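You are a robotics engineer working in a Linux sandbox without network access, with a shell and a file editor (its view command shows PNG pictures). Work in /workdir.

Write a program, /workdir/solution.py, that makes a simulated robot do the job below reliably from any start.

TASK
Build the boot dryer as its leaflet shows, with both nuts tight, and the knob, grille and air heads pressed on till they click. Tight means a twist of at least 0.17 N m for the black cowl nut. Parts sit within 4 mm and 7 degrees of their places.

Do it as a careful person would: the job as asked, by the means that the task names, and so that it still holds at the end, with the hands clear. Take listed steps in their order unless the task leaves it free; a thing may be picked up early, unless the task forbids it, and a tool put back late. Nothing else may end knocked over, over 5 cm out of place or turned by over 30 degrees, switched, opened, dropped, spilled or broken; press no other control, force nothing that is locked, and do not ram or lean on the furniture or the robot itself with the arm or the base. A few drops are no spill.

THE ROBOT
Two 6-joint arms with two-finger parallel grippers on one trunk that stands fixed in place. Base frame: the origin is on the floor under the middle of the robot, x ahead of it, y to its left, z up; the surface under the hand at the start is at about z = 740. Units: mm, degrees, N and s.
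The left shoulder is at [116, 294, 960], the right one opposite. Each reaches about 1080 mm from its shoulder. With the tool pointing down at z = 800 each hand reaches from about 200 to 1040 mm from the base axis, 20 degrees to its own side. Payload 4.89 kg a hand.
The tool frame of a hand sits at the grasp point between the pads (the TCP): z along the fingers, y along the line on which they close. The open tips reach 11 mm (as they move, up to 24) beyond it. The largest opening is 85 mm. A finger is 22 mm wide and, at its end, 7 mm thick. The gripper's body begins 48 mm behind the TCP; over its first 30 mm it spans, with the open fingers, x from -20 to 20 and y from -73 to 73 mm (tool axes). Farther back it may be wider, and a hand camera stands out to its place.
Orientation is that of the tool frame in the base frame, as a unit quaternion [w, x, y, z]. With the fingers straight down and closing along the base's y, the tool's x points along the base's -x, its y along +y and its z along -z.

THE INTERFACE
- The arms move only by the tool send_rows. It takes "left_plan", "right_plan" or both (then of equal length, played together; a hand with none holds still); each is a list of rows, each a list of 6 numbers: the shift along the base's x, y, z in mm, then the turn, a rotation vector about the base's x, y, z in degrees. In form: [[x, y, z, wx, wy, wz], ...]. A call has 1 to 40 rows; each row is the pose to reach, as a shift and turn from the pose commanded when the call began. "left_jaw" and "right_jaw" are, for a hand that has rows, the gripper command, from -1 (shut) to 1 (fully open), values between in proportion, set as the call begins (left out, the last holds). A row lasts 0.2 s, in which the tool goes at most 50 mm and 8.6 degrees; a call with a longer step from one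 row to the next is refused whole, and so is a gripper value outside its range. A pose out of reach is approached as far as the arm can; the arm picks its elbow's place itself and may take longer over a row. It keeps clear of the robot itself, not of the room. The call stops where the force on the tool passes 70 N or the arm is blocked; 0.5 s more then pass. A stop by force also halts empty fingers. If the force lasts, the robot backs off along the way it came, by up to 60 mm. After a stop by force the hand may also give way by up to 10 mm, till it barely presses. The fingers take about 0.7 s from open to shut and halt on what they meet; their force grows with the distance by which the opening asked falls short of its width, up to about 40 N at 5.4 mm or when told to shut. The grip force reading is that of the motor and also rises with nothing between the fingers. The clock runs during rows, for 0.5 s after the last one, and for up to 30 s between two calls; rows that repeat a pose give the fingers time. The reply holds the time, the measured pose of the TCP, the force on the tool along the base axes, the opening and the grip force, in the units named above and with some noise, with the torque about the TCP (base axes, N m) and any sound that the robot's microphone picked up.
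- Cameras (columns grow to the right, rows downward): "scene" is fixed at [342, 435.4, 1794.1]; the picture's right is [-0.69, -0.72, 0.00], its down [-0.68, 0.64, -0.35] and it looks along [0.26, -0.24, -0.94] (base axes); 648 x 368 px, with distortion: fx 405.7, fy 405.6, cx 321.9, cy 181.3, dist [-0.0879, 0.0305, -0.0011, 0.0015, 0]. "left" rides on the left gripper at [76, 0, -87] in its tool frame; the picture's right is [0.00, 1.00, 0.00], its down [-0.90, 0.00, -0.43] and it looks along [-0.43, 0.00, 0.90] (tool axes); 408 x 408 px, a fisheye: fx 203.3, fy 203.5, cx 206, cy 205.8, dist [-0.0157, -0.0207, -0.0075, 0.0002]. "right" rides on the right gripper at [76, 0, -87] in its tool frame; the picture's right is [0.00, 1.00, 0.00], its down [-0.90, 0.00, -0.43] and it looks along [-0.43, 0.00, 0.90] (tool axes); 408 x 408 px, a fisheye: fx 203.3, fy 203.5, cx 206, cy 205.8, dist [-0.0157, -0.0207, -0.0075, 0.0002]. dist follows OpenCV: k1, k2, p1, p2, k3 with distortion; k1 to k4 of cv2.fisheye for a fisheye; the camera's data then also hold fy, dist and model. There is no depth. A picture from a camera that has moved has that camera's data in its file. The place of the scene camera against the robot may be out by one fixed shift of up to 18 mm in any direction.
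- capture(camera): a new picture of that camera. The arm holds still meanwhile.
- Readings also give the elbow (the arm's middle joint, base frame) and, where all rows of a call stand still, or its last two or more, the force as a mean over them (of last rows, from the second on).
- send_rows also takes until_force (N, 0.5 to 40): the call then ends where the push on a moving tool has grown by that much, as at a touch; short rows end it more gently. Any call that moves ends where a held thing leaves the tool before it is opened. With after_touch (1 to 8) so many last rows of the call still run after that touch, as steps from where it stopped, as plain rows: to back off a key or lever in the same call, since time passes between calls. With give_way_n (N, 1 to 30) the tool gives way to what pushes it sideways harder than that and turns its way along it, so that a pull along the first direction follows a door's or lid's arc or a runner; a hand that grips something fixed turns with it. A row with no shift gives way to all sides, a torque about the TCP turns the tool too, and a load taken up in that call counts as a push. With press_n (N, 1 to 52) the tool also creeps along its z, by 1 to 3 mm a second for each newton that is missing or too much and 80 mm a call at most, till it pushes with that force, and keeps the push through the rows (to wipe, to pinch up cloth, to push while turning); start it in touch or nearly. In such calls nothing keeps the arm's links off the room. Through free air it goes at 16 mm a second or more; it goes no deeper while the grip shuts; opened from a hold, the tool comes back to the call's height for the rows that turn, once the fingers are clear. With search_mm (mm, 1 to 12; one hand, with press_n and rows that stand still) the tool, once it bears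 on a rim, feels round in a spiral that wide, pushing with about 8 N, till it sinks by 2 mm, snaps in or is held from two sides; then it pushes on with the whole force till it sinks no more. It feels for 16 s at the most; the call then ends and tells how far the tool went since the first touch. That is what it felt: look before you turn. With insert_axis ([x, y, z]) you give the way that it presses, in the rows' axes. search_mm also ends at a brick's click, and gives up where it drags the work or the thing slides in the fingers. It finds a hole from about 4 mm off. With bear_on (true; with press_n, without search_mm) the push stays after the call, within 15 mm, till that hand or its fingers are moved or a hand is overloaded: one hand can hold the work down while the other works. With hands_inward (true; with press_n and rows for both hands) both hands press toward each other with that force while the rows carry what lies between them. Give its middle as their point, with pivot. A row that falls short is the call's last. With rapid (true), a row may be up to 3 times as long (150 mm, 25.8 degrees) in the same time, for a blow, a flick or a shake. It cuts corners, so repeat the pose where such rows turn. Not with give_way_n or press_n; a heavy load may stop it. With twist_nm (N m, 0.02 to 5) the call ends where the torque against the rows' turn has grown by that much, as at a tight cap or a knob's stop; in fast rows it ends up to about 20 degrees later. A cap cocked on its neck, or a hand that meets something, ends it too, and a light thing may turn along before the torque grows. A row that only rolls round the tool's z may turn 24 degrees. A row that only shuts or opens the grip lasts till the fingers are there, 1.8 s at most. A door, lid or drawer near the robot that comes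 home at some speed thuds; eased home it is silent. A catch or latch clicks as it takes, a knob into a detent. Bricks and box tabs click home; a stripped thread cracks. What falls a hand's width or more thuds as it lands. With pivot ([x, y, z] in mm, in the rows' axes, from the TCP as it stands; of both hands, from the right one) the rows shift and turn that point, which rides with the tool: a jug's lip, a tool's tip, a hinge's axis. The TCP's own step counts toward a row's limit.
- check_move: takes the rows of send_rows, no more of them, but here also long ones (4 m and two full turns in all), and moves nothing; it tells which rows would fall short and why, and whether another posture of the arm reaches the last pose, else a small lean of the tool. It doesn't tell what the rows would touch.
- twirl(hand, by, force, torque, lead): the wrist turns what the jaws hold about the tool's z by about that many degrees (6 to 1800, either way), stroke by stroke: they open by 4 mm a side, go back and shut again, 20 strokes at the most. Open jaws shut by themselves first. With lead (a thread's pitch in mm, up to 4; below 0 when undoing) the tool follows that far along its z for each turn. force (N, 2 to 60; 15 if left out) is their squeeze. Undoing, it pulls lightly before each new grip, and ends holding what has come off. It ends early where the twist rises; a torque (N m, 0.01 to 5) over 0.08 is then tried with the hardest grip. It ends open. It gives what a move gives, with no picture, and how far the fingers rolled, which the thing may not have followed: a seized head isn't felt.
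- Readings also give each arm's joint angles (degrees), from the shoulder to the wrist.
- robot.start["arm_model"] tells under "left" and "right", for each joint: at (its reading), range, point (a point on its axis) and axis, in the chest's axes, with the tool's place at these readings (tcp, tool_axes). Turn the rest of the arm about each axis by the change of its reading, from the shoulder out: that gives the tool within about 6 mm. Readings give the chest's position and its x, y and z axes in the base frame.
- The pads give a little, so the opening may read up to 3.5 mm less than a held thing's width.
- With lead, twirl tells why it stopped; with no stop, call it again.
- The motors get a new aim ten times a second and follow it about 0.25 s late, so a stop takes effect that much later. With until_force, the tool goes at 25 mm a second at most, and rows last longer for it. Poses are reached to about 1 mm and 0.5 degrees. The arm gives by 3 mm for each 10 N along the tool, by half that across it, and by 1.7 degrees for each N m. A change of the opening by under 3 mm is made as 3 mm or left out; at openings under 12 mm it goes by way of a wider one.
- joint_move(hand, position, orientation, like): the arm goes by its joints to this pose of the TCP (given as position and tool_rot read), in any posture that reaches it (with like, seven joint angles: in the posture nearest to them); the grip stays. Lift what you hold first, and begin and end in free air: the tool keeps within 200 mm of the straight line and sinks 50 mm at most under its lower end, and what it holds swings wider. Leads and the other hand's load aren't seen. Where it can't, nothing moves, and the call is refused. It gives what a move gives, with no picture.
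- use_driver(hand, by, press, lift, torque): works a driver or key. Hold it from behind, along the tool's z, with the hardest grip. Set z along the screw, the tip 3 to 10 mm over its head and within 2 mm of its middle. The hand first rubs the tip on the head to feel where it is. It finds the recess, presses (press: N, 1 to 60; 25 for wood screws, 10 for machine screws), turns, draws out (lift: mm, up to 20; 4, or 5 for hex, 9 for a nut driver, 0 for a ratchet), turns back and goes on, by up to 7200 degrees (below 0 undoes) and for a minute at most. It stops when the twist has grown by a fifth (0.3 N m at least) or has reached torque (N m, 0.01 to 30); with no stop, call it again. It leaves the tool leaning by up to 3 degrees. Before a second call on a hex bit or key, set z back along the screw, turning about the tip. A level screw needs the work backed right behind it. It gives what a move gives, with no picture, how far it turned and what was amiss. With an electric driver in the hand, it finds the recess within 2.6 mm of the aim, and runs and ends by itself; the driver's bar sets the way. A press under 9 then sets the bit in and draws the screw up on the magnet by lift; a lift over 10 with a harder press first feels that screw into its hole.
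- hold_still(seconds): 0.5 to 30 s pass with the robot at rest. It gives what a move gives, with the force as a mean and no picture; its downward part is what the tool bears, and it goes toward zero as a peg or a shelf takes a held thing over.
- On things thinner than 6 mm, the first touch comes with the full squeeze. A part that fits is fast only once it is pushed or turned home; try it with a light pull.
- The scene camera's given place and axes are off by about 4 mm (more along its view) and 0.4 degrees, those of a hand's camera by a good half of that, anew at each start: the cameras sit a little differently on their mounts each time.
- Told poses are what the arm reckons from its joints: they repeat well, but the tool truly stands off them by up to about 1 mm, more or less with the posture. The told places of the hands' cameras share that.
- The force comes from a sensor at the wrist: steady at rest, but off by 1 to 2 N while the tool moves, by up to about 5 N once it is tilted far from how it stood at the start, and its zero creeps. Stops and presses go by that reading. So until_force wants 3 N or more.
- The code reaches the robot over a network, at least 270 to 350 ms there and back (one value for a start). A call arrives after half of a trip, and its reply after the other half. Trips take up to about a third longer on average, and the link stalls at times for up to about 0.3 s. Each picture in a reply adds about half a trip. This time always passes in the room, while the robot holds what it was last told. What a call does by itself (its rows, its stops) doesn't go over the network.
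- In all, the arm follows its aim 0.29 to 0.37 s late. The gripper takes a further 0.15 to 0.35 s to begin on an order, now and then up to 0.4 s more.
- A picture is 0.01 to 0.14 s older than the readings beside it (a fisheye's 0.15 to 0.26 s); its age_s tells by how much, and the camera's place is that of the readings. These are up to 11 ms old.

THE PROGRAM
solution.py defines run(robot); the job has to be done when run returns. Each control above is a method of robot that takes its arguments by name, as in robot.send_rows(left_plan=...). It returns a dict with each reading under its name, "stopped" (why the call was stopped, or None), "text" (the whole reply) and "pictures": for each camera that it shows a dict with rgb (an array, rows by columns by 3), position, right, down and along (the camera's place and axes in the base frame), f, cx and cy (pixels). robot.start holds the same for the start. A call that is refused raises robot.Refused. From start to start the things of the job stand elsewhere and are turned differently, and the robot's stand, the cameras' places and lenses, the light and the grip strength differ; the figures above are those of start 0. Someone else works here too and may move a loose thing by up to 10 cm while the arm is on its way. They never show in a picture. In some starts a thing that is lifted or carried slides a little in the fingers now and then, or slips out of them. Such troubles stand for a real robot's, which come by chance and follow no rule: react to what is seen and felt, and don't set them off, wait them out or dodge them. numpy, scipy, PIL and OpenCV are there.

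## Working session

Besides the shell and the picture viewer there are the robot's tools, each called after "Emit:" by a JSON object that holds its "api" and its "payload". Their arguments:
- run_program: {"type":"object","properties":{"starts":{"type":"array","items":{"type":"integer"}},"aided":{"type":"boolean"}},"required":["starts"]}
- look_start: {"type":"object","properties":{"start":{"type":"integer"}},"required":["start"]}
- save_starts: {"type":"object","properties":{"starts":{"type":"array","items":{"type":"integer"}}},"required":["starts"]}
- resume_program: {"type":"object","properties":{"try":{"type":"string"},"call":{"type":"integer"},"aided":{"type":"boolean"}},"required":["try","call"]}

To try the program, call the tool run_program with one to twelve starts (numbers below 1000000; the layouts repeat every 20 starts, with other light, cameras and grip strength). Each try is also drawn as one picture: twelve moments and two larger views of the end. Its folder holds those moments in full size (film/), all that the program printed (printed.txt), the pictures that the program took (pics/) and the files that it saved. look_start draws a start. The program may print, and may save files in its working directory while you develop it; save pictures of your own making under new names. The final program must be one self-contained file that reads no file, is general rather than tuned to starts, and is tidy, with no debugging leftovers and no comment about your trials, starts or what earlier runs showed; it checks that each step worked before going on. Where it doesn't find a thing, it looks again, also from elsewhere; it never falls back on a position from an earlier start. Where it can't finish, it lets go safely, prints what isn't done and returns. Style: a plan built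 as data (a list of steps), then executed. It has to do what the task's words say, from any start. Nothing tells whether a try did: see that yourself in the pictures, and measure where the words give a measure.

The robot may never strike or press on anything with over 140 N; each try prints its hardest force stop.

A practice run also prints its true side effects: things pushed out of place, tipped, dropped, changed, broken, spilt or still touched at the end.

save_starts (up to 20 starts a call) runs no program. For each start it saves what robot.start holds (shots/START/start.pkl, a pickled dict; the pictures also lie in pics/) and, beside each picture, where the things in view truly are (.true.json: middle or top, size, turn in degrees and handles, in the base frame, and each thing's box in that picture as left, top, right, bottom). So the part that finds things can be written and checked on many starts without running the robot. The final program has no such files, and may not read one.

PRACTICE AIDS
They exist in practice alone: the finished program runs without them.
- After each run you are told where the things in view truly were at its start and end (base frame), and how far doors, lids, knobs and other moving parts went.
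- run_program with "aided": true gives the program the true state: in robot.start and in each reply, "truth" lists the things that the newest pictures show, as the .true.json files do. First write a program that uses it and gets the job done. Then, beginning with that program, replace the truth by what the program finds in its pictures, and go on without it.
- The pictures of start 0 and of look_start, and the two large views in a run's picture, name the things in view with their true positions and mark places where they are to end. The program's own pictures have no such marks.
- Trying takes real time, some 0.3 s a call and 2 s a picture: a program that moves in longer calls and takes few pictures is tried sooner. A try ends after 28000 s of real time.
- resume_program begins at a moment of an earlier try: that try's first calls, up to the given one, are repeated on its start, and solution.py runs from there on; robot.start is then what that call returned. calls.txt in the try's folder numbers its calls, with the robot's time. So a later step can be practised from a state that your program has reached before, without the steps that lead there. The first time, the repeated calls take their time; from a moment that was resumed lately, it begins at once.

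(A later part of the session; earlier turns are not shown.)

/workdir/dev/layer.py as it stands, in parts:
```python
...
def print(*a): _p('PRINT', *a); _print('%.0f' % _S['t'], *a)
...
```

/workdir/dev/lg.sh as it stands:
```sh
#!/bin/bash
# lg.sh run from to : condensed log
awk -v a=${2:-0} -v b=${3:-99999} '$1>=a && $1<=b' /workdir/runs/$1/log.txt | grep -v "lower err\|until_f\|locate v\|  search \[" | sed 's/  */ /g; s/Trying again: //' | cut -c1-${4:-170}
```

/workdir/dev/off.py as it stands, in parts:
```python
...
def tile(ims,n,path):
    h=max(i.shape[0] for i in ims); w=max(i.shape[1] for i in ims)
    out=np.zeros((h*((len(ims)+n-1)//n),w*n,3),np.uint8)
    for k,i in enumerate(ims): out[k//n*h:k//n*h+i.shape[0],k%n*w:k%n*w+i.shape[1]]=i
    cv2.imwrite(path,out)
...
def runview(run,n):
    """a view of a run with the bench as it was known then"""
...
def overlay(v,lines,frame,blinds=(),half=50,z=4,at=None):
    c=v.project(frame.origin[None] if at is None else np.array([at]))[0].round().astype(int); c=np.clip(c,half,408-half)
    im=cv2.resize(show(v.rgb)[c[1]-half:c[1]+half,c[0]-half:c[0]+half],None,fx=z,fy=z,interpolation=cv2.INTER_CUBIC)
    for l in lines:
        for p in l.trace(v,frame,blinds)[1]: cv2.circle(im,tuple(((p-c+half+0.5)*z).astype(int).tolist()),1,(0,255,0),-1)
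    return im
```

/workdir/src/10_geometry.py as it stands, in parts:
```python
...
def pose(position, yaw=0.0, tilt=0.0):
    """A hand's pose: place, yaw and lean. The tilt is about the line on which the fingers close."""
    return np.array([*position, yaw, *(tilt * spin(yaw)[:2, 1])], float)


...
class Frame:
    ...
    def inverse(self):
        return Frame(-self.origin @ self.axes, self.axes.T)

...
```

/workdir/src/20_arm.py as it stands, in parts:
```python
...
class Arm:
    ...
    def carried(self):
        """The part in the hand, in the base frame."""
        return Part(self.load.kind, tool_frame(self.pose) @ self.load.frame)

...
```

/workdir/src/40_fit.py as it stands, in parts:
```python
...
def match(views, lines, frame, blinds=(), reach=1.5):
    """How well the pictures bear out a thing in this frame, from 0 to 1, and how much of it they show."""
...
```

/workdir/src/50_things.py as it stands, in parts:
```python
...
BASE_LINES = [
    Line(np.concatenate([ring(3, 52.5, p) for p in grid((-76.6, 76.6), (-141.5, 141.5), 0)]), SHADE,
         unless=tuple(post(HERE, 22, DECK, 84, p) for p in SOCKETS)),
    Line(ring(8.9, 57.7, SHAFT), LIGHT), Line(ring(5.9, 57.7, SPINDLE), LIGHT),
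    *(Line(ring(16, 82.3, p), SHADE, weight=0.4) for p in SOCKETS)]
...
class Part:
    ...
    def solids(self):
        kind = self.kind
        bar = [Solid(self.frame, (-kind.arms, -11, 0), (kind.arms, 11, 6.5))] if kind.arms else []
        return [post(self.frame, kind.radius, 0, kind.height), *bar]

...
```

```bash
cd /workdir/runs; ../dev/lg.sh 018_start127 0 1900 | grep -v "inspect\|load v\|searched\|PRINT.*slipped\|| thud" | sed 's/ true .*//' | awk '!/STEP/ || !s[$0]++' | grep -v STEP
```

```text
 38 #28 survey [524.1 149.6 739.9] -0.0 mount [ 1.2 0.3 1.1 -0.2 0.1 -0.1] missing []
 60 #35 pick True heat knob [404.3 334.1 749. ] tilt 0 hand [404.5 334.1 768.5 119.7 -0. 0.2] gap 27.2
 64 #37 DROP heat knob [409.7 334.1 865.1] tilt 10
 81 #47 suspect v11 heat knob [407.3 332.8 754. ] axis [ -1. 100. -0.] m 0.80
 109 #61 FOUND v14 heat knob [407.4 334.6 749. ] axis [ 0. 0. 100.] tilt 0 m 0.93
 124 #69 pick True heat knob [407. 334.4 749. ] tilt 0 hand [407.5 334.2 768.4 134.8 -0.2 -0.2] gap 28.1
 168 #91 pick True fan wheel [572.2 -55.4 747. ] tilt 0 hand [572.1 -55.4 765.4 135. -0. -0.4] gap 37.6
 172 #93 DROP fan wheel [572.2 -52.2 871.2] tilt 6
 190 #103 suspect v21 fan wheel [555.2 -32.9 747. ] axis [ 0. -0. -100.] m 0.99
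 218 #117 FOUND v24 fan wheel [554.9 -32.5 747. ] axis [ -0. -0. -100.] tilt 180 m 0.77
 230 #123 JUMP v26 heat knob [484. 37.5 796.9] [484.8 48.2 796.9]
 238 #125 pick True fan wheel [554.5 -32.9 747. ] tilt 180 hand [559.8 -41.6 765.7 120. 39. 22.6] gap 38.0
 238 #125 put down fan wheel
 262 #134 laid [360.9 57.9 759. ] slope 90 hand [ 356. 39.7 839.2 -104.9 43.5 -11.6]
 271 #138 JUMP v28 cedar cartridge [ 295.8 -109.5 740. ] [ 303.1 -111. 740. ]
 280 #142 pick True fan wheel [360.9 57.9 759. ] tilt 90 hand [366. 76.5 769.3 75.3 -43.8 11.5] gap 37.2
 280 #142 put down fan wheel
 296 #150 laid [ 712.4 -133.9 747. ] slope 0 hand [ 702.8 -137.2 839.2 14.9 11.6 -43.2]
 311 #158 pick True fan wheel [ 713.1 -134. 747. ] tilt 0 hand [ 712.9 -134.3 765. 14.9 0. 0. ] gap 36.9
 335 #173 GONE v36 fan cowl [381.6 187.3 740. ]
 343 #178 suspect v37 fan cowl [358.5 166.7 757. ] axis [ 0. 0. 100.] m 0.95
 370 #192 FOUND v40 fan cowl [358.6 166.8 757. ] axis [ 0. -0. 100.] tilt 0 m 0.77
 370 #192 pick False fan cowl [381.6 187.3 757. ] tilt 0 hand [358.6 166.4 843.3 110. 23.5 8.8] gap 84.8
 388 #200 pick True fan cowl [358.7 167.8 757. ] tilt 0 hand [359.5 167.5 771.1 68.7 -0.4 -0. ] gap 55.5
 391 #202 DROP fan cowl [360.1 164. 808.7] tilt 6
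 407 #212 suspect v43 fan cowl [369.2 162.4 757. ] axis [ 0. 0. 100.] m 0.95
 435 #226 FOUND v46 fan cowl [369.4 162.5 757. ] axis [ 0. -0. 100.] tilt 0 m 0.75
 452 #234 pick True fan cowl [369.2 163.4 757. ] tilt 0 hand [369.8 163.3 772.3 82.1 0.1 0.1] gap 57.6
 482 #251 pick True cowl nut [460.2 340.3 747. ] tilt 0 hand [460.1 340.8 767.1 75. -0.2 -0.3] gap 24.8
 486 #253 DROP cowl nut [461.9 344.3 873.1] tilt 9
 501 #263 suspect v53 cowl nut [531.2 568.1 752.5] axis [-47. 88. -0.] m 0.74
 516 #272 FOUND v55 cowl nut [533.2 576.8 747. ] axis [ -0. -0. -100.] tilt 180 m 0.82
 534 #280 pick True cowl nut [ 407.4 -142.3 747. ] tilt 0 hand [ 407.7 -142. 766.3 105. 0.3 0.2] gap 24.8
 564 #297 pick True dust filter [299.8 140.3 748. ] tilt 0 hand [299.8 140.5 770. 105.5 0.2 0. ] gap 40.0
 567 #299 DROP dust filter [296.7 133. 815. ] tilt 15
 584 #309 suspect v62 dust filter [296.6 132.2 748. ] axis [ -0. -0. -100.] m 0.86
 612 #323 FOUND v65 dust filter [296.9 132.2 748. ] axis [ 0. -0. 100.] tilt 0 m 0.73
 628 #331 pick True dust filter [296.7 133.3 748. ] tilt 0 hand [296.9 133.7 770.1 105.1 -0.1 -0.1] gap 40.0
 660 #349 pick True fan grille [309.5 -12.5 749. ] tilt 0 hand [309.7 -12.3 764. 104.7 -0. 0.3] gap 58.0
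 664 #351 DROP fan grille [359.8 45.9 884.4] tilt 4
 679 #360 suspect v72 fan grille [351.4 65.1 749. ] axis [ 0. 0. 100.] m 0.78
 708 #374 FOUND v75 fan grille [352. 64.9 749. ] axis [ 0. -0. 100.] tilt 0 m 0.77
 726 #382 pick True fan grille [351.2 65.8 749. ] tilt 0 hand [351. 66.2 763.8 104.7 -0.1 0.1] gap 58.0
 770 #404 pick True cedar cartridge [ 302.5 -109. 761. ] tilt 0 hand [ 302.8 -109. 796.1 120.4 0.1 -0.1] gap 19.6
 775 #406 DROP cedar cartridge [436.3 -32. 878.7] tilt 10
 791 #415 suspect v82 cedar cartridge [466.7 -35.8 750. ] axis [ 99. -14. -0.] m 0.80
 818 #429 FOUND v85 cedar cartridge [467. -34. 750.] axis [-98. 18. 0.] tilt 90 m 0.67
 834 #437 pick True cedar cartridge [ 480.2 -209.7 761. ] tilt 0 hand [ 480.1 -209.7 795.7 75. -0.1 -0.4] gap 20.0
 866 #454 pick True cedar cartridge [418.3 424. 761. ] tilt 0 hand [419.3 423.9 796.3 74.9 -0. 0.3] gap 19.6
 870 #456 DROP cedar cartridge [435.6 384.7 878.9] tilt 5
 885 #465 suspect v92 cedar cartridge [362.8 221.4 750. ] axis [-41. -91. -0.] m 0.82
 913 #479 FOUND v95 cedar cartridge [363.2 222.2 750. ] axis [41. 91. 0.] tilt 90 m 0.66
 931 #487 pick True cedar cartridge [568.8 519.3 761. ] tilt 0 hand [566.1 511.3 798. 75.3 28.9 -7.7] gap 19.6
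 963 #504 pick True cedar cartridge [466.9 -33.2 750. ] tilt 90 hand [467.4 -33.4 764.7 80.4 0.2 -0.1] gap 42.0
 963 #504 put down cedar cartridge
 967 #506 DROP cedar cartridge [486.8 -40.8 824.6] tilt 15
 983 #516 suspect v102 cedar cartridge [463.7 -38.3 750. ] axis [-96. 28. -0.] m 0.69
 1010 #530 FOUND v105 cedar cartridge [464.2 -37.1 750. ] axis [ 98. -22. 0.] tilt 90 m 0.59
 1026 #538 pick True cedar cartridge [362.6 222.4 750. ] tilt 90 hand [376.2 251.6 768.1 65.5 -27.3 12.5] gap 19.6
 1026 #538 put down cedar cartridge
 1039 #545 laid [360.8 153.8 761. ] slope 0 hand [355.8 136.9 864.4 75.2 56.6 -15.4]
 1053 #553 pick True cedar cartridge [361.1 154.2 761. ] tilt 0 hand [361.3 154.6 795.4 75.3 0.1 -0.1] gap 19.6
 1084 #570 pick True cedar cartridge [464. -37.7 750. ] tilt 90 hand [498.2 -45.8 767.4 -12.7 10. 44. ] gap 19.2
 1084 #570 put down cedar cartridge
 1089 #572 DROP cedar cartridge [345.2 100.5 825.9] tilt 11
 1104 #582 suspect v115 cedar cartridge [381.5 -36. 750. ] axis [-92. 39. 0.] m 0.91
 1130 #596 FOUND v118 cedar cartridge [381.5 -35.7 750. ] axis [ 91. -41. 0.] tilt 90 m 0.91
 1150 #604 pick True cedar cartridge [381.9 -35.6 750. ] tilt 90 hand [372.5 -31. 767.9 -24. -5.9 -13.8] gap 19.6
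 1150 #604 put down cedar cartridge
 1164 #612 laid [359.9 184.8 750. ] slope 90 hand [356.9 195.6 837.8 -74.8 -14.6 -3.7]
 1179 #620 pick True cedar cartridge [360.2 186.1 750. ] tilt 90 hand [370. 151.9 767.4 -74.1 43.4 12.5] gap 19.2
 1179 #620 put down cedar cartridge
 1192 #628 suspect v124 cedar cartridge [396.7 241.1 750. ] axis [-49. 87. -0.] m 0.97
 1220 #642 FOUND v127 cedar cartridge [397.2 240.4 750. ] axis [-49. 87. 0.] tilt 90 m 0.57
 1236 #650 pick True cedar cartridge [396.8 241.1 750. ] tilt 90 hand [382.1 267.6 768.6 118.9 -19.6 -10.7] gap 19.6
 1236 #650 put down cedar cartridge
 1247 #657 laid [360.2 186.4 750. ] slope 90 hand [368. 215.3 838.7 75.2 -21.7 5.7]
 1261 #665 pick True cedar cartridge [360.7 186.3 750. ] tilt 90 hand [370.1 220.4 767.1 75.6 -43.6 11.1] gap 18.8
 1261 #665 put down cedar cartridge
 1274 #672 laid [360.2 153.8 761. ] slope 0 hand [355.8 137.1 868.4 75. 43.1 -11.7]
 1288 #680 pick True cedar cartridge [360.6 154.8 761. ] tilt 0 hand [360.9 154.7 795.6 75.2 0. 0. ] gap 20.0
 1319 #697 pick True short air tube [395.8 -66.1 785. ] tilt 0 hand [395.9 -66. 824.9 75.2 -0. -0.3] gap 29.6
 1323 #699 DROP short air tube [413.6 -51.8 895.7] tilt 15
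 1339 #708 suspect v140 short air tube [515.9 -34.2 755. ] axis [100. 2. -0.] m 0.62
 1366 #722 FOUND v143 short air tube [515.9 -37.6 755. ] axis [97. 23. -0.] tilt 90 m 0.72
 1387 #730 pick True short air tube [546.2 346.7 785. ] tilt 0 hand [546. 346.4 825. 104.5 0.1 -0.1] gap 29.6
 1411 #742 pick False short air tube [517.3 -40.7 755. ] tilt 90 hand [481.3 -51.6 956.1 13.5 5.5 -22. ] gap 41.6
 1419 #747 pick False short air tube [519.6 -39. 755. ] tilt 90 hand [475.8 -47.9 825.3 9.1 8. -51.8] gap 41.6
 1419 #747 PRINT the short air tube is out of reach.
 1425 #749 PRINT the short air tube is out of reach.
 1430 #751 PRINT the short air tube is out of reach.
 1435 #753 PRINT the short air tube is out of reach.
 1439 #754 PRINT the short air tube is out of reach.
 1442 #755 PRINT FAILED 12 short air tube the short air tube is out of reach
 1460 #763 pick True long air tube [ 313.3 -207.3 810. ] tilt 0 hand [ 313.8 -207.8 875.5 14.9 0.1 -0.2] gap 30.0
 1464 #765 DROP long air tube [ 365.3 -121.8 892.7] tilt 7
 1478 #774 suspect v153 long air tube [ 318.8 -229.9 755. ] axis [-71. -71. -0.] m 0.61
 1487 #779 check_move: left hand would fall short: row 5 (row 5: the arm would meet the other arm; short by 4.0 mm and 1.0 degrees; no clear posture reaches the last pose
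 1487 #780 check_move: left hand would fall short: row 6 (row 6: the arm would meet the other arm; short by 4.0 mm and 1.0 degrees; no clear posture reaches the last pose
 1487 #781 check_move: left hand would fall short: row 5, 6 (row 5: the arm would meet the other arm; short by 0.0 mm and 36.0 degrees; no clear posture reaches the last 
 1487 #782 check_move: left hand would fall short: row 5, 6, 7 (row 5: the arm would meet the other arm; short by 0.0 mm and 36.0 degrees; no clear posture reaches the la
 1495 #787 check_move: left hand would fall short: row 3, 4, 5, 6 (row 3: the arm would meet the other arm; short by 0.0 mm and 37.0 degrees; another posture of the arm r
 1495 #788 check_move: left hand would fall short: row 3, 4, 5, 6, 7 (row 3: the arm would meet the other arm; short by 0.0 mm and 37.0 degrees; another posture of the ar
 1495 #789 check_move: left hand would fall short: row 2, 3, 4, 5 (row 2: the arm would meet the other arm; short by 0.0 mm and 7.0 degrees; another posture of the arm re
 1495 #790 check_move: left hand would fall short: row 2, 3, 4, 5, 6 (row 2: the arm would meet the other arm; short by 0.0 mm and 6.0 degrees; another posture of the arm
 1495 #791 check_move: left hand would fall short: row 3, 4, 5, 6 (row 3: the arm would meet the other arm; short by 0.0 mm and 31.0 degrees; another posture of the arm r
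 1495 #792 check_move: left hand would fall short: row 3, 4, 5, 6, 7 (row 3: the arm would meet the other arm; short by 0.0 mm and 31.0 degrees; another posture of the ar
 1495 #793 check_move: left hand would fall short: row 3, 4, 5 (row 3: the arm would meet the other arm; short by 0.0 mm and 35.0 degrees; another posture of the arm reac
 1495 #794 check_move: left hand would fall short: row 3, 4, 5, 6 (row 3: the arm would meet the other arm; short by 0.0 mm and 35.0 degrees; another posture of the arm r
 1508 #799 FOUND v156 long air tube [ 308.7 -219.4 755. ] axis [-51. -86. -0.] tilt 90 m 0.77
 1531 #807 pick True long air tube [647.1 504.3 810. ] tilt 0 hand [646.9 498.9 877.4 90.3 22.8 0.2] gap 29.6
 1548 #817 check_move: left hand would fall short: row 6, 7, 8 (row 6: the arm would meet the other arm; short by 16.0 mm and 7.0 degrees; no clear posture reaches the la
 1548 #818 check_move: left hand would fall short: row 9, 10, 11 (row 9: the arm would meet the other arm; short by 55.0 mm and 0.0 degrees; no clear posture reaches the 
 1548 #819 check_move: left hand would fall short: row 6, 7, 8 (row 6: the arm would meet the other arm; short by 26.0 mm and 12.0 degrees; no clear posture reaches the l
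 1548 #820 check_move: left hand would fall short: row 9, 10, 11 (row 9: the arm would meet the other arm; short by 70.0 mm and 0.0 degrees; no clear posture reaches the 
 1548 #821 check_move: left hand would fall short: row 4, 5, 6 (row 4: the arm would meet the other arm; short by 33.0 mm and 3.0 degrees; no clear posture reaches the la
 1548 #822 check_move: left hand would fall short: row 6, 7, 8 (row 6: the arm would meet the other arm; short by 42.0 mm and 0.0 degrees; no clear posture reaches the la
 1548 #823 check_move: left hand would fall short: row 4, 5, 6 (row 4: the arm would meet the other arm; short by 46.0 mm and 4.0 degrees; no clear posture reaches the la
 1548 #824 check_move: left hand would fall short: row 6, 7, 8 (row 6: the arm would meet the other arm; short by 56.0 mm and 0.0 degrees; no clear posture reaches the la
 1548 #825 check_move: left hand would fall short: row 4, 5, 6 (row 4: the arm would meet the other arm; short by 58.0 mm and 5.0 degrees; no clear posture reaches the la
 1548 #826 check_move: left hand would fall short: row 6, 7, 8 (row 6: the arm would meet the other arm; short by 72.0 mm and 0.0 degrees; no clear posture reaches the la
 1548 #827 check_move: left hand would fall short: row 6, 7, 8 (row 6: the arm would meet the other arm; short by 27.0 mm and 12.0 degrees; no clear posture reaches the l
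 1548 #828 check_move: left hand would fall short: row 9, 10, 11 (row 9: the arm would meet the other arm; short by 43.0 mm and 0.0 degrees; no clear posture reaches the 
 1548 #828 PRINT there is no free way.
 1558 #831 check_move: left hand would fall short: row 8, 9 (row 8: the arm would meet the other arm; short by 134.0 mm and 0.0 degrees; no clear posture reaches the last
 1558 #832 check_move: left hand would fall short: row 11, 12 (row 11: the arm would meet the other arm; short by 134.0 mm and 0.0 degrees; no clear posture reaches the l
 1558 #833 check_move: left hand would fall short: row 7, 8, 9 (row 7: the arm would meet the other arm; short by 43.0 mm and 0.0 degrees; no clear posture reaches the la
 1558 #834 check_move: left hand would fall short: row 10, 11, 12 (row 10: the arm would meet the other arm; short by 43.0 mm and 0.0 degrees; no clear posture reaches th
 1558 #835 check_move: left hand would fall short: row 4, 5, 6 (row 4: the arm would meet the other arm; short by 81.0 mm and 8.0 degrees; no clear posture reaches the la
 1558 #836 check_move: left hand would fall short: row 6, 7, 8 (row 6: the arm would meet the other arm; short by 97.0 mm and 0.0 degrees; no clear posture reaches the la
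 1558 #837 check_move: left hand would fall short: row 4, 5, 6 (row 4: the arm would meet the other arm; short by 93.0 mm and 8.0 degrees; no clear posture reaches the la
 1558 #838 check_move: left hand would fall short: row 6, 7, 8 (row 6: the arm would meet the other arm; short by 111.0 mm and 0.0 degrees; no clear posture reaches the l
 1558 #839 check_move: left hand would fall short: row 4, 5, 6, 7 (row 4: the arm would meet the other arm; short by 87.0 mm and 7.0 degrees; no clear posture reaches the
 1558 #840 check_move: left hand would fall short: row 6, 7, 8, 9 (row 6: the arm would meet the other arm; short by 103.0 mm and 0.0 degrees; no clear posture reaches th
 1558 #841 check_move: left hand would fall short: row 6, 7, 8 (row 6: the arm would meet the other arm; short by 73.0 mm and 33.0 degrees; no clear posture reaches the l
 1558 #842 check_move: left hand would fall short: row 9, 10, 11 (row 9: the arm would meet the other arm; short by 98.0 mm and 0.0 degrees; no clear posture reaches the 
 1558 #842 PRINT there is no free way.
 1566 #845 check_move: left hand would fall short: row 8, 9 (row 8: the arm would meet the other arm; short by 133.0 mm and 0.0 degrees; no clear posture reaches the last
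 1566 #846 check_move: left hand would fall short: row 11, 12 (row 11: the arm would meet the other arm; short by 133.0 mm and 0.0 degrees; no clear posture reaches the l
 1566 #847 check_move: left hand would fall short: row 7, 8, 9 (row 7: the arm would meet the other arm; short by 43.0 mm and 0.0 degrees; no clear posture reaches the la
 1566 #848 check_move: left hand would fall short: row 10, 11, 12 (row 10: the arm would meet the other arm; short by 43.0 mm and 0.0 degrees; no clear posture reaches th
 1566 #849 check_move: left hand would fall short: row 4, 5, 6 (row 4: the arm would meet the other arm; short by 81.0 mm and 8.0 degrees; no clear posture reaches the la
 1566 #850 check_move: left hand would fall short: row 6, 7, 8 (row 6: the arm would meet the other arm; short by 97.0 mm and 0.0 degrees; no clear posture reaches the la
 1566 #851 check_move: left hand would fall short: row 4, 5, 6 (row 4: the arm would meet the other arm; short by 93.0 mm and 8.0 degrees; no clear posture reaches the la
 1566 #852 check_move: left hand would fall short: row 6, 7, 8 (row 6: the arm would meet the other arm; short by 111.0 mm and 0.0 degrees; no clear posture reaches the l
 1566 #853 check_move: left hand would fall short: row 4, 5, 6, 7 (row 4: the arm would meet the other arm; short by 87.0 mm and 7.0 degrees; no clear posture reaches the
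 1566 #854 check_move: left hand would fall short: row 6, 7, 8, 9 (row 6: the arm would meet the other arm; short by 103.0 mm and 0.0 degrees; no clear posture reaches th
 1566 #855 check_move: left hand would fall short: row 6, 7, 8 (row 6: the arm would meet the other arm; short by 73.0 mm and 33.0 degrees; no clear posture reaches the l
 1566 #856 check_move: left hand would fall short: row 9, 10, 11 (row 9: the arm would meet the other arm; short by 98.0 mm and 0.0 degrees; no clear posture reaches the 
 1566 #856 PRINT there is no free way.
 1575 #859 check_move: left hand would fall short: row 8, 9 (row 8: the arm would meet the other arm; short by 133.0 mm and 0.0 degrees; no clear posture reaches the last
 1575 #860 check_move: left hand would fall short: row 11, 12 (row 11: the arm would meet the other arm; short by 133.0 mm and 0.0 degrees; no clear posture reaches the l
 1575 #861 check_move: left hand would fall short: row 7, 8, 9 (row 7: the arm would meet the other arm; short by 43.0 mm and 0.0 degrees; no clear posture reaches the la
 1575 #862 check_move: left hand would fall short: row 10, 11, 12 (row 10: the arm would meet the other arm; short by 43.0 mm and 0.0 degrees; no clear posture reaches th
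 1575 #863 check_move: left hand would fall short: row 4, 5, 6 (row 4: the arm would meet the other arm; short by 81.0 mm and 8.0 degrees; no clear posture reaches the la
 1575 #864 check_move: left hand would fall short: row 6, 7, 8 (row 6: the arm would meet the other arm; short by 97.0 mm and 0.0 degrees; no clear posture reaches the la
 1575 #865 check_move: left hand would fall short: row 4, 5, 6 (row 4: the arm would meet the other arm; short by 93.0 mm and 8.0 degrees; no clear posture reaches the la
 1575 #866 check_move: left hand would fall short: row 6, 7, 8 (row 6: the arm would meet the other arm; short by 111.0 mm and 0.0 degrees; no clear posture reaches the l
 1575 #867 check_move: left hand would fall short: row 4, 5, 6, 7 (row 4: the arm would meet the other arm; short by 87.0 mm and 7.0 degrees; no clear posture reaches the
 1575 #868 check_move: left hand would fall short: row 6, 7, 8, 9 (row 6: the arm would meet the other arm; short by 103.0 mm and 0.0 degrees; no clear posture reaches th
 1575 #869 check_move: left hand would fall short: row 6, 7, 8 (row 6: the arm would meet the other arm; short by 73.0 mm and 33.0 degrees; no clear posture reaches the l
 1575 #870 check_move: left hand would fall short: row 9, 10, 11 (row 9: the arm would meet the other arm; short by 98.0 mm and 0.0 degrees; no clear posture reaches the 
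 1575 #870 PRINT there is no free way.
 1582 #872 check_move: left hand would fall short: row 8, 9 (row 8: the arm would meet the other arm; short by 133.0 mm and 0.0 degrees; no clear posture reaches the last
 1582 #873 check_move: left hand would fall short: row 11, 12 (row 11: the arm would meet the other arm; short by 133.0 mm and 0.0 degrees; no clear posture reaches the l
 1582 #874 check_move: left hand would fall short: row 7, 8, 9 (row 7: the arm would meet the other arm; short by 43.0 mm and 0.0 degrees; no clear posture reaches the la
 1582 #875 check_move: left hand would fall short: row 10, 11, 12 (row 10: the arm would meet the other arm; short by 43.0 mm and 0.0 degrees; no clear posture reaches th
 1582 #876 check_move: left hand would fall short: row 4, 5, 6 (row 4: the arm would meet the other arm; short by 81.0 mm and 8.0 degrees; no clear posture reaches the la
 1582 #877 check_move: left hand would fall short: row 6, 7, 8 (row 6: the arm would meet the other arm; short by 97.0 mm and 0.0 degrees; no clear posture reaches the la
 1582 #878 check_move: left hand would fall short: row 4, 5, 6 (row 4: the arm would meet the other arm; short by 93.0 mm and 8.0 degrees; no clear posture reaches the la
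 1582 #879 check_move: left hand would fall short: row 6, 7, 8 (row 6: the arm would meet the other arm; short by 111.0 mm and 0.0 degrees; no clear posture reaches the l
 1582 #880 check_move: left hand would fall short: row 4, 5, 6, 7 (row 4: the arm would meet the other arm; short by 87.0 mm and 7.0 degrees; no clear posture reaches the
 1582 #881 check_move: left hand would fall short: row 6, 7, 8, 9 (row 6: the arm would meet the other arm; short by 103.0 mm and 0.0 degrees; no clear posture reaches th
 1582 #882 check_move: left hand would fall short: row 6, 7, 8 (row 6: the arm would meet the other arm; short by 73.0 mm and 33.0 degrees; no clear posture reaches the l
 1582 #883 check_move: left hand would fall short: row 9, 10, 11 (row 9: the arm would meet the other arm; short by 98.0 mm and 0.0 degrees; no clear posture reaches the 
 1582 #883 PRINT there is no free way.
 1589 #885 check_move: left hand would fall short: row 8, 9 (row 8: the arm would meet the other arm; short by 133.0 mm and 0.0 degrees; no clear posture reaches the last
 1589 #886 check_move: left hand would fall short: row 11, 12 (row 11: the arm would meet the other arm; short by 133.0 mm and 0.0 degrees; no clear posture reaches the l
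 1589 #887 check_move: left hand would fall short: row 7, 8, 9 (row 7: the arm would meet the other arm; short by 43.0 mm and 0.0 degrees; no clear posture reaches the la
 1589 #888 check_move: left hand would fall short: row 10, 11, 12 (row 10: the arm would meet the other arm; short by 43.0 mm and 0.0 degrees; no clear posture reaches th
 1589 #889 check_move: left hand would fall short: row 4, 5, 6 (row 4: the arm would meet the other arm; short by 81.0 mm and 8.0 degrees; no clear posture reaches the la
 1589 #890 check_move: left hand would fall short: row 6, 7, 8 (row 6: the arm would meet the other arm; short by 97.0 mm and 0.0 degrees; no clear posture reaches the la
 1589 #891 check_move: left hand would fall short: row 4, 5, 6 (row 4: the arm would meet the other arm; short by 93.0 mm and 8.0 degrees; no clear posture reaches the la
 1589 #892 check_move: left hand would fall short: row 6, 7, 8 (row 6: the arm would meet the other arm; short by 111.0 mm and 0.0 degrees; no clear posture reaches the l
 1589 #893 check_move: left hand would fall short: row 4, 5, 6, 7 (row 4: the arm would meet the other arm; short by 87.0 mm and 7.0 degrees; no clear posture reaches the
 1589 #894 check_move: left hand would fall short: row 6, 7, 8, 9 (row 6: the arm would meet the other arm; short by 103.0 mm and 0.0 degrees; no clear posture reaches th
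 1589 #895 check_move: left hand would fall short: row 6, 7, 8 (row 6: the arm would meet the other arm; short by 73.0 mm and 33.0 degrees; no clear posture reaches the l
 1589 #896 check_move: left hand would fall short: row 9, 10, 11 (row 9: the arm would meet the other arm; short by 98.0 mm and 0.0 degrees; no clear posture reaches the 
 1589 #896 PRINT FAILED 14 long air tube there is no free way
 1611 #904 pick True air head [335. 383.9 762. ] tilt 0 hand [334.8 384.2 770. 89.9 -0.1 -0.2] gap 38.8
 1615 #906 DROP air head [360.2 347.1 946.5] tilt 6
 1631 #915 suspect v163 air head [ 468.3 -145.8 759.5] axis [ 44. -90. 0.] m 0.52
 1657 #928 FOUND v166 air head [ 464.6 -137.9 760.2] axis [-52. 85. -11.] tilt 96 m 0.82
 1675 #936 pick True air head [ 513.1 -130.1 762. ] tilt 0 hand [ 513.6 -129.9 770.4 29.5 -0.1 0.1] gap 38.4
 1708 #954 pick True air head [ 582.1 -124.6 762. ] tilt 0 hand [ 582.2 -124.6 770.2 30. 0.1 0.1] gap 38.8
 1713 #956 DROP air head [ 586.4 -131.2 997.1] tilt 14
 1798 #1007 pick True air head [571.4 464. 762. ] tilt 0 hand [569.1 461.5 772.4 45.3 10.6 -10.5] gap 38.8
 1827 #1023 END cpu 120
```

```bash
cd /workdir/runs; sed -i 's/lower err\\|/lower err\\|check_move\\|/' ../dev/lg.sh; f() { grep -v "inspect\|load v\|searched\|PRINT.*slipped\|| thud\|STEP\|put down" | sed 's/ true .*//; s/ hand / h/; s/cedar //; s/ air / /' ; }; ../dev/lg.sh 018_start120 900 1060 | f;  echo; ../dev/lg.sh 018_start120 1340 1800 | f; echo; ../dev/lg.sh 018_start120 6400 6800 | f; echo ---125;  ../dev/lg.sh 018_start125 40 120 | f; ../dev/lg.sh 018_start125 1050 1200 | f
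```

```text
 923 #484 pick True cartridge [926.6 363.8 750. ] tilt 90 h[915.8 379.1 766.2 -53.7 -0.1 0.1] gap 19.6
 928 #486 DROP cartridge [934.1 346.3 860.5] tilt 13
 943 #496 suspect v98 cartridge [903.3 385.4 750. ] axis [ 48. -88. -0.] m 0.85
 970 #510 FOUND v101 cartridge [903.9 386.3 750. ] axis [-50. 87. 0.] tilt 90 m 0.61
 987 #518 pick True cartridge [517.5 548.6 750. ] tilt 90 h[516.3 544. 768.4 70.1 34.9 -12.8] gap 19.9
 999 #525 laid [509.2 347.9 750. ] slope 90 h[505.7 346.4 838.8 15.3 10.1 -35.3]
 1015 #533 pick True cartridge [902.8 385.8 750. ] tilt 90 h[893. 402.6 766.5 -61. 0.1 -0.3] gap 19.9
 1032 #541 laid [478.2 26.5 750. ] slope 90 h[472.9 45.9 836.2 -75.2 -0.3 -0. ]
 1050 #549 PRINT the fingers did not close on the cartridge.

 1357 #710 pick True short tube [791.5 450.7 755. ] tilt 90 h[782. 418.8 769.4 73.1 7.2 -2.2] gap 29.1
 1362 #712 DROP short tube [702.1 271.8 892.6] tilt 12
 1376 #721 JUMP v143 head [661. 356. 740.] [659.3 362.1 740. ]
 1376 #721 suspect v143 short tube [644.2 316.8 755. ] axis [99. 11. -0.] m 0.70
 1404 #735 FOUND v146 short tube [644.9 311.7 755. ] axis [100. -1. -0.] tilt 90 m 0.79
 1404 #735 PRINT the short tube is out of reach.
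 1414 #736 PRINT the short tube is out of reach.
 1419 #737 PRINT the short tube is out of reach.
 1424 #738 PRINT the short tube is out of reach.
 1428 #739 PRINT FAILED 12 short tube the short air tube is out of reach
 1447 #747 pick True long tube [ 506.2 -121.7 810. ] tilt 0 h[ 506.8 -121.8 875.4 104.7 -0.1 0.1] gap 29.7
 1451 #749 DROP long tube [ 493.6 -128. 893.4] tilt 6
 1480 #766 suspect v151 long tube [619.6 308.8 810. ] axis [100. -4. -0.] m 0.60
 1502 #779 FOUND v154 long tube [619.4 311.9 754.8] axis [100. 0. 3.] tilt 88 m 0.76
 1522 #787 pick True long tube [744.5 478.1 810. ] tilt 0 h[746.3 472.6 877.5 105.1 21.6 5.8] gap 29.7
 1550 #801 GONE v160 long tube [549.5 311.7 752.6]
 1557 #806 suspect v161 long tube [595.9 312.2 810. ] axis [100. -0. -0.] m 0.45
 1592 #823 suspect v165 long tube [619. 303.6 810. ] axis [100. -1. -0.] m 0.53
 1618 #835 FOUND v168 long tube [619.1 312.1 755. ] axis [100. -0. -0.] tilt 90 m 0.69
 1618 #835 pick False long tube [619.4 311.9 754.8] tilt 88 h[618.7 303.5 979.6 109.8 23.1 8.7] gap 84.8
 1635 #840 GONE v170 long tube [549.1 312.1 755. ]
 1650 #849 suspect v172 long tube [619.4 304.4 810. ] axis [100. -1. -0.] m 0.56
 1676 #861 FOUND v175 long tube [619.2 311.9 755. ] axis [100. 0. -0.] tilt 90 m 0.68
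 1676 #861 pick False long tube [619.1 312.1 755. ] tilt 90 h[619.6 304.4 980.3 110.3 23.4 8.9] gap 84.8
 1693 #866 GONE v177 long tube [549.2 311.9 755. ]
 1708 #875 suspect v179 long tube [716.7 304.1 810. ] axis [-100. -0. -0.] m 0.56
 1734 #887 FOUND v182 long tube [619.3 312.4 755. ] axis [100. -1. -0.] tilt 90 m 0.74
 1734 #887 pick False long tube [619.2 311.9 755. ] tilt 90 h[716.2 303.7 979.6 109.8 23.7 8.5] gap 85.1
 1751 #892 GONE v184 long tube [549.3 312.8 755. ]
 1766 #901 suspect v186 long tube [716.8 303.6 810. ] axis [-100. -0. -0.] m 0.55
 1792 #913 FOUND v189 long tube [619.9 312.5 754.6] axis [100. -1. 4.] tilt 88 m 0.82
 1792 #913 pick False long tube [619.3 312.4 755. ] tilt 90 h[716.5 303.8 979.9 109.9 23.2 8.7] gap 84.8

 6408 #3029 suspect v752 long tube [716.9 304.2 810. ] axis [-100. 1. -0.] m 0.55
 6435 #3041 FOUND v755 long tube [619.8 312.2 755.5] axis [100. -0. 2.] tilt 89 m 0.82
 6435 #3041 pick False long tube [619.3 312. 755. ] tilt 90 h[716.8 303.7 979.8 109.9 23.8 8.7] gap 85.1
 6435 #3041 PRINT FAILED 14 long tube the long air tube could not be taken
 6456 #3049 pick True head [514.3 183.9 762. ] tilt 0 h[514.9 183.5 769.9 105.2 0.3 0. ] gap 38.9
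 6460 #3051 DROP head [616.4 116.3 946.1] tilt 6
 6502 #3074 suspect v761 head [579.5 -16.1 814.5] axis [-88. 48. -0.] m 0.52
 6578 #3114 pick True head [ 588.4 -124.5 762. ] tilt 0 h[ 588. -124.5 770.1 -0. -0.1 -0.2] gap 38.9
 6614 #3134 pick True head [553.4 -49.4 762. ] tilt 0 h[553.1 -49.1 771.3 -0. -0.1 -0.1] gap 38.9
 6618 #3136 DROP head [573.1 -8.1 997.4] tilt 14
 6702 #3187 pick True head [659.1 362.1 762. ] tilt 0 h[659.5 362. 770.3 -75. 0. 0.3] gap 38.9
 6731 #3203 END cpu 943
---125
 55 #35 PRINT the fingers did not close on the heat knob.
 64 #41 suspect v11 heat knob [334.3 373.8 749. ] axis [ 0. 0. 100.] m 0.83
 91 #55 FOUND v14 heat knob [334.9 374.2 749. ] axis [ 0. -0. 100.] tilt 0 m 0.90
 106 #63 pick True heat knob [334.5 374.3 749. ] tilt 0 h[335.5 374.2 767.8 105. 0. 0. ] gap 27.6
 110 #65 DROP heat knob [336.6 370.6 865.9] tilt 9
 1057 #592 pick True cartridge [371.1 116.2 750. ] tilt 90 h[399.3 117.6 768.5 3.1 -0.6 14.9] gap 19.9
 1061 #594 DROP cartridge [348.7 120.3 788.3] tilt 8
 1076 #604 suspect v123 cartridge [383.1 166.3 750. ] axis [68. 73. -0.] m 0.97
 1103 #618 FOUND v126 cartridge [383.9 166.2 750. ] axis [-69. -72. 0.] tilt 90 m 0.63
 1174 #660 pick True cartridge [383.1 165.5 750. ] tilt 90 h[ 357.8 138.6 764.1 -133.4 43.5 -41.4] gap 19.9
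 1190 #669 PRINT no cartridge is in sight.
```

```bash
cd /workdir/runs; f() { grep -v "inspect\|load v\|searched\|PRINT.*slipped\|| thud\|STEP\|put down" | sed 's/ true .*//; s/ hand / h/; s/cedar //; s/ air / /' ; }; ../dev/lg.sh 018_start125 1540 3100 | f | grep -v suspect; echo; for r in 018_start120 018_start125; do ../dev/lg.sh $r 0 1300 | grep "FOUND\|JUMP" | sed 's/cedar //' | cut -c1-140; done
```

```text
 1558 #917 pick True short tube [ 441.2 -181.3 785. ] tilt 0 h[ 441.6 -180.9 824.7 0. -0.2 -0.1] gap 29.5
 1562 #919 DROP short tube [ 456.8 -169.4 894.8] tilt 14
 1602 #942 FOUND v198 short tube [ 478.2 -121.3 755. ] axis [53. 85. -0.] tilt 90 m 0.69
 1677 #985 pick True short tube [415.7 455.7 785. ] tilt 0 h[413.5 456. 826.4 -0.1 -0.4 -7.6] gap 29.5
 1708 #1001 pick True short tube [ 479. -121.2 755. ] tilt 90 h[ 468.4 -137.6 768.8 56.6 -19. 12.4] gap 29.2
 1712 #1003 DROP short tube [ 417. -162.5 827.3] tilt 14
 1727 #1013 JUMP v213 head [457.9 -66.1 740. ] [458.8 -58.2 740. ]
 1753 #1027 FOUND v216 short tube [ 493.8 -155. 755. ] axis [51. 86. -0.] tilt 90 m 0.74
 1914 #1113 pick True short tube [ 493.8 -153.9 755. ] tilt 90 h[ 502.2 -140.3 767.7 59.9 -32.2 18.6] gap 30.0
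 1931 #1121 laid [360.1 155.2 785. ] slope 0 h[351.2 145.9 873.2 44.7 36.5 -36.7]
 1945 #1129 pick True short tube [360.2 156. 785. ] tilt 0 h[360.7 155.8 825.2 44.9 0.5 0.1] gap 30.0
 1974 #1146 pick True long tube [621.1 328.9 810. ] tilt 0 h[621.2 329.2 875.7 45. -0.2 0.2] gap 30.0
 1978 #1148 DROP long tube [568.5 227.5 893.3] tilt 6
 2190 #1246 FOUND v261 long tube [533.1 203.6 810. ] axis [ 5. -100. -0.] tilt 90 m 0.90
 2337 #1322 pick True long tube [ 674.4 -200.4 810. ] tilt 0 h[ 674.6 -200.2 875.4 -0.2 0.2 -0.2] gap 29.2
 2371 #1339 pick True head [341.2 423.9 762. ] tilt 0 h[341.8 424.3 770.1 0.1 0. -0.1] gap 38.9
 2375 #1341 DROP head [344. 429.1 946.1] tilt 11
 2403 #1359 FOUND v285 head [743. 498.5 759.5] axis [-99. -13. -0.] tilt 90 m 0.78
 2550 #1441 pick True head [459.2 -58.1 762. ] tilt 0 h[459.2 -57.8 770.5 -45.2 -0. -0.1] gap 38.9
 2582 #1459 pick True head [614.7 -41.7 762. ] tilt 0 h[ 614.7 -41.8 770.6 -105.1 -0.2 -0.3] gap 38.9
 2587 #1461 DROP head [606.4 -6.4 946.6] tilt 9
 2618 #1479 FOUND v311 head [ 767.1 -275.1 759.5] axis [-76. 65. -0.] tilt 90 m 0.87
 2686 #1522 pick True head [653.5 434. 762. ] tilt 0 h[652.4 432.5 771.5 44.8 5.3 -5.1] gap 38.4
 2720 #1540 pick True head [741.2 498.7 759.5] tilt 90 h[741.1 493.9 771.8 96.4 22.3 2.6] gap 42.8
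 2725 #1542 DROP head [764. 498.7 836.4] tilt 10
 2754 #1561 FOUND v328 head [734. 511.7 762.8] axis [-12. 3. -99.] tilt 173 m 0.80
 2825 #1604 pick True head [ 767.7 -275.5 759.5] tilt 90 h[ 764.4 -272.5 772.9 -38.7 -13.9 -17.7] gap 38.9
 2838 #1612 laid [358.6 -35.6 759.5] slope 90 h[357.3 -35. 843.2 -44.8 -13.4 -13.7]
 2856 #1620 pick True head [734.4 511.3 762.8] tilt 173 h[725.7 503.4 766.3 45. 37.1 -36.9] gap 38.4
 2874 #1628 laid [ 520.7 -101.6 759.5] slope 90 h[ 522.1 -100.8 841. 15. -8.9 32.5]
 2883 #1632 JUMP v343 head [542. -95.9 759.5] [536.8 -93. 759.5]
 2890 #1635 PRINT the hmet something on its way down to the head.
 2928 #1656 FOUND v348 head [517.1 -97.7 759.9] axis [-96. -25. -11.] tilt 96 m 0.89
 3000 #1701 pick True head [359.5 -35.2 759.5] tilt 90 h[352.6 -29.2 769.1 -44.1 -31.6 -32.1] gap 38.9
 3013 #1708 laid [359.5 -37.2 762. ] slope 0 h[366.4 -45.6 839.2 -45. 35.6 35.9]
 3026 #1716 pick True head [359.5 -37.3 762. ] tilt 0 h[359.6 -37.4 770.2 -45.1 0. 0.1] gap 38.9
 3054 #1732 END cpu 193

 106 #61 FOUND v14 heat knob [571.1 92.4 751.4] axis [ 7. 2. -100.] tilt 176 m 0.84 true [-0.1 -1.4 -2.4] t180
 280 #148 FOUND v30 fan wheel [469.6 31.5 747. ] axis [ -0. -0. 100.] tilt 0 m 0.69 true [ 0.4 -0.5 0. ] t0
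 386 #201 FOUND v40 fan cowl [538. 395.3 757. ] axis [ -0. -0. 100.] tilt 0 m 0.80 true [ 0. -1.3 0. ] t0
 489 #256 FOUND v51 cowl nut [690.6 18.9 802. ] axis [ -0. -0. 100.] tilt 0 m 0.46 true [-0.6 -0.9 0. ] t0
 593 #311 FOUND v62 dust filter [621.9 407. 748. ] axis [ -0. -0. 100.] tilt 0 m 0.76 true [ 0.1 -1. 0. ] t0
 686 #361 FOUND v72 fan grille [483.7 -39.9 749. ] axis [ -0. -0. 100.] tilt 0 m 0.74 true [-0.7 -1.1 0. ] t0
 786 #414 FOUND v82 cartridge [926.7 364.4 750. ] axis [-59. 81. 0.] tilt 90 m 0.77 true [-0.7 -1.4 -0. ] t90
 872 #459 FOUND v91 cartridge [517.3 547.5 750. ] axis [34. 94. 0.] tilt 90 m 0.83 true [-0.3 -1.5 -0. ] t90
 970 #510 FOUND v101 cartridge [903.9 386.3 750. ] axis [-50. 87. 0.] tilt 90 m 0.61 true [-0.9 -1.3 -0. ] t90
 1089 #569 FOUND v113 cartridge [522.2 119.7 750. ] axis [-83. -55. 0.] tilt 90 m 0.61 true [-0.2 0.3 -0. ] t90
 1212 #635 FOUND v126 cartridge [565.5 161.2 761. ] axis [ -0. 0. 100.] tilt 0 m 0.71 true [ 0.5 -2.2 0. ] t180
 91 #55 FOUND v14 heat knob [334.9 374.2 749. ] axis [ 0. -0. 100.] tilt 0 m 0.90 true [ 0.1 -0.2 0. ] t0
 153 #89 FOUND v20 heat knob [329.5 352.4 749. ] axis [ -0. 0. -100.] tilt 180 m 0.57 true [-0.5 -0.4 0. ] t180
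 280 #158 JUMP v33 cartridge [391.2 110.7 740. ] [392.1 117.3 740. ] true [-0.1 0.7 0. ] t0
 308 #172 FOUND v36 fan wheel [384.3 69.8 747. ] axis [ -0. -0. 100.] tilt 0 m 0.80 true [-0.3 -0.8 0. ] t0
 404 #224 FOUND v46 fan cowl [302.1 158.9 757. ] axis [ -0. -0. 100.] tilt 0 m 0.85 true [-0.1 -0.9 -0. ] t0
 495 #275 FOUND v56 cowl nut [ 507.5 -204.7 747. ] axis [ -0. -0. -100.] tilt 180 m 0.75 true [-0.5 -1.3 0. ] t180
 596 #330 FOUND v67 cartridge [370.5 116. 750. ] axis [100. 6. 0.] tilt 90 m 0.65 true [-0.5 -1. -0. ] t90
 628 #345 FOUND v70 dust filter [420.6 117.9 748. ] axis [ -0. -0. 100.] tilt 0 m 0.89 true [-0.6 -0.9 -0. ] t180
 718 #395 FOUND v80 fan grille [350.2 -64.3 749. ] axis [ 0. -0. 100.] tilt 0 m 0.87 true [-0.2 -0.7 0. ] t0
 928 #517 FOUND v105 cartridge [531.9 22.8 805. ] axis [-44. -90. 0.] tilt 90 m 0.68 true [-0.9 -0.8 -0. ] t90
 1018 #572 JUMP v118 cartridge [349.5 113.2 750. ] [347.7 118. 750. ] true [ 1.3 -4.4 -0. ] t90
 1103 #618 FOUND v126 cartridge [383.9 166.2 750. ] axis [-69. -72. 0.] tilt 90 m 0.63 true [-0.9 -0.2 -0. ] t90
```

```bash
cd /workdir/dev; export OMP_NUM_THREADS=1; cat > t53.py <<'E'
exec(open('/workdir/dev/lab.py').read())
for run,ns in (('018_start127',range(24,30)),('018_start122',range(127,139))):
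    for n in ns:
        v=runview(run,n); c=v.tool.inverse()@v.told; b=v.bench
        sol=[s for p in b.parts for s in p.solids()]+(v.arm.carried().solids() if v.arm.load else [])
        if n==ns[0]: B0=b.base
        print(n,'cam',c.origin,'hand',v.arm.pose.round(),'base',b.base.origin,'m',np.round(match([v],BASE_LINES[:1],b.base,sol),2),np.round(match([v],BASE_LINES[:1],B0,sol),2))
ims=[]
for run,n in (('018_start127',26),('018_start122',129),('018_start122',136),('018_start122',137),('018_start122',138),('018_start122',22)):
    v=runview(run,n); ims.append(overlay(v,BASE_LINES,v.bench.base,half=204,z=1.5))
tile(ims,3,'/workdir/pics/a.png')
E
python t53.py
```

```text
24 cam [ 75.59  -0.15 -87.74] hand [556. -33. 823. 110.  24.   8.] base [523.99 149.29 739.91] m [0.05 0.3 ] [0.05 0.3 ]
25 cam [ 75.48  -0.   -87.6 ] hand [561. -42. 930. 120.  39.  22.] base [523.99 149.29 739.91] m [0.47 0.63] [0.47 0.63]
26 cam [ 75.73  -0.38 -87.58] hand [559. -41. 826. 120.  39.  23.] base [523.99 149.29 739.91] m [0.19 0.44] [0.19 0.44]
27 cam [ 75.85   0.43 -87.53] hand [ 356.   39.  799. -105.   44.  -11.] base [520.26 161.45 739.91] m [0.19 0.68] [0.52 0.63]
28 cam [ 76.17  -0.36 -87.27] hand [366.  76. 930.  75. -43.  11.] base [520.26 161.45 739.91] m [0.02 0.03] [0.62 0.07]
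29 cam [ 76.26  -0.54 -87.18] hand [365.  77. 829.  75. -43.  11.] base [520.26 161.45 739.91] m [0.08 0.19] [0.28 0.22]
127 cam [ 75.78   0.4  -87.58] hand [600. -48. 826. 110.  24.   9.] base [572.91 149.4  739.89] m [0.04 0.31] [0.04 0.31]
128 cam [ 75.88  -0.14 -87.59] hand [594. -50. 930.  30.   0.  -0.] base [572.91 149.4  739.89] m [0.59 0.39] [0.59 0.39]
129 cam [ 75.95  -0.19 -87.65] hand [595. -51. 826.  30.   0.   0.] base [572.91 149.4  739.89] m [0.23 0.33] [0.23 0.33]
130 cam [ 76.03  -0.52 -87.56] hand [403. 344. 796.  15.  -0.  -0.] base [573.96 155.97 739.89] m [0.   0.03] [0.   0.03]
131 cam [ 76.39  -0.44 -87.08] hand [444. 355. 930.  15. -11.  44.] base [573.96 155.97 739.89] m [0.51 0.11] [0.85 0.11]
132 cam [ 76.53  -0.21 -87.24] hand [445. 348. 827.  14. -11.  44.] base [573.96 155.97 739.89] m [0.64 0.1 ] [0.81 0.09]
133 cam [ 75.61  -0.27 -87.68] hand [397. 300. 826.  45.  32. -32.] base [573.96 155.97 739.89] m [0.08 0.32] [0.21 0.31]
134 cam [ 76.28  -0.38 -87.44] hand [409. 312. 930.  45.   0.  -0.] base [573.96 155.97 739.89] m [0.12 0.29] [0.26 0.3 ]
135 cam [ 75.91  -0.43 -87.64] hand [408. 312. 856.  45.   0.  -0.] base [573.96 155.97 739.89] m [0.03 0.23] [0.03 0.22]
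136 cam [ 76.26  -0.38 -87.6 ] hand [619. 192. 928.  45.  -0.   0.] base [573.96 155.97 739.89] m [0.6  0.82] [0.95 0.81]
137 cam [ 76.12  -0.24 -87.5 ] hand [617. 192. 902.  45.  -0.   0.] base [573.09 155.89 739.89] m [0.67 0.76] [0.94 0.75]
138 cam [ 75.86   0.26 -87.59] hand [618. 192. 902. 105.  -0.  -0.] base [572.9  155.75 739.89] m [0.6  0.68] [0.87 0.69]
```

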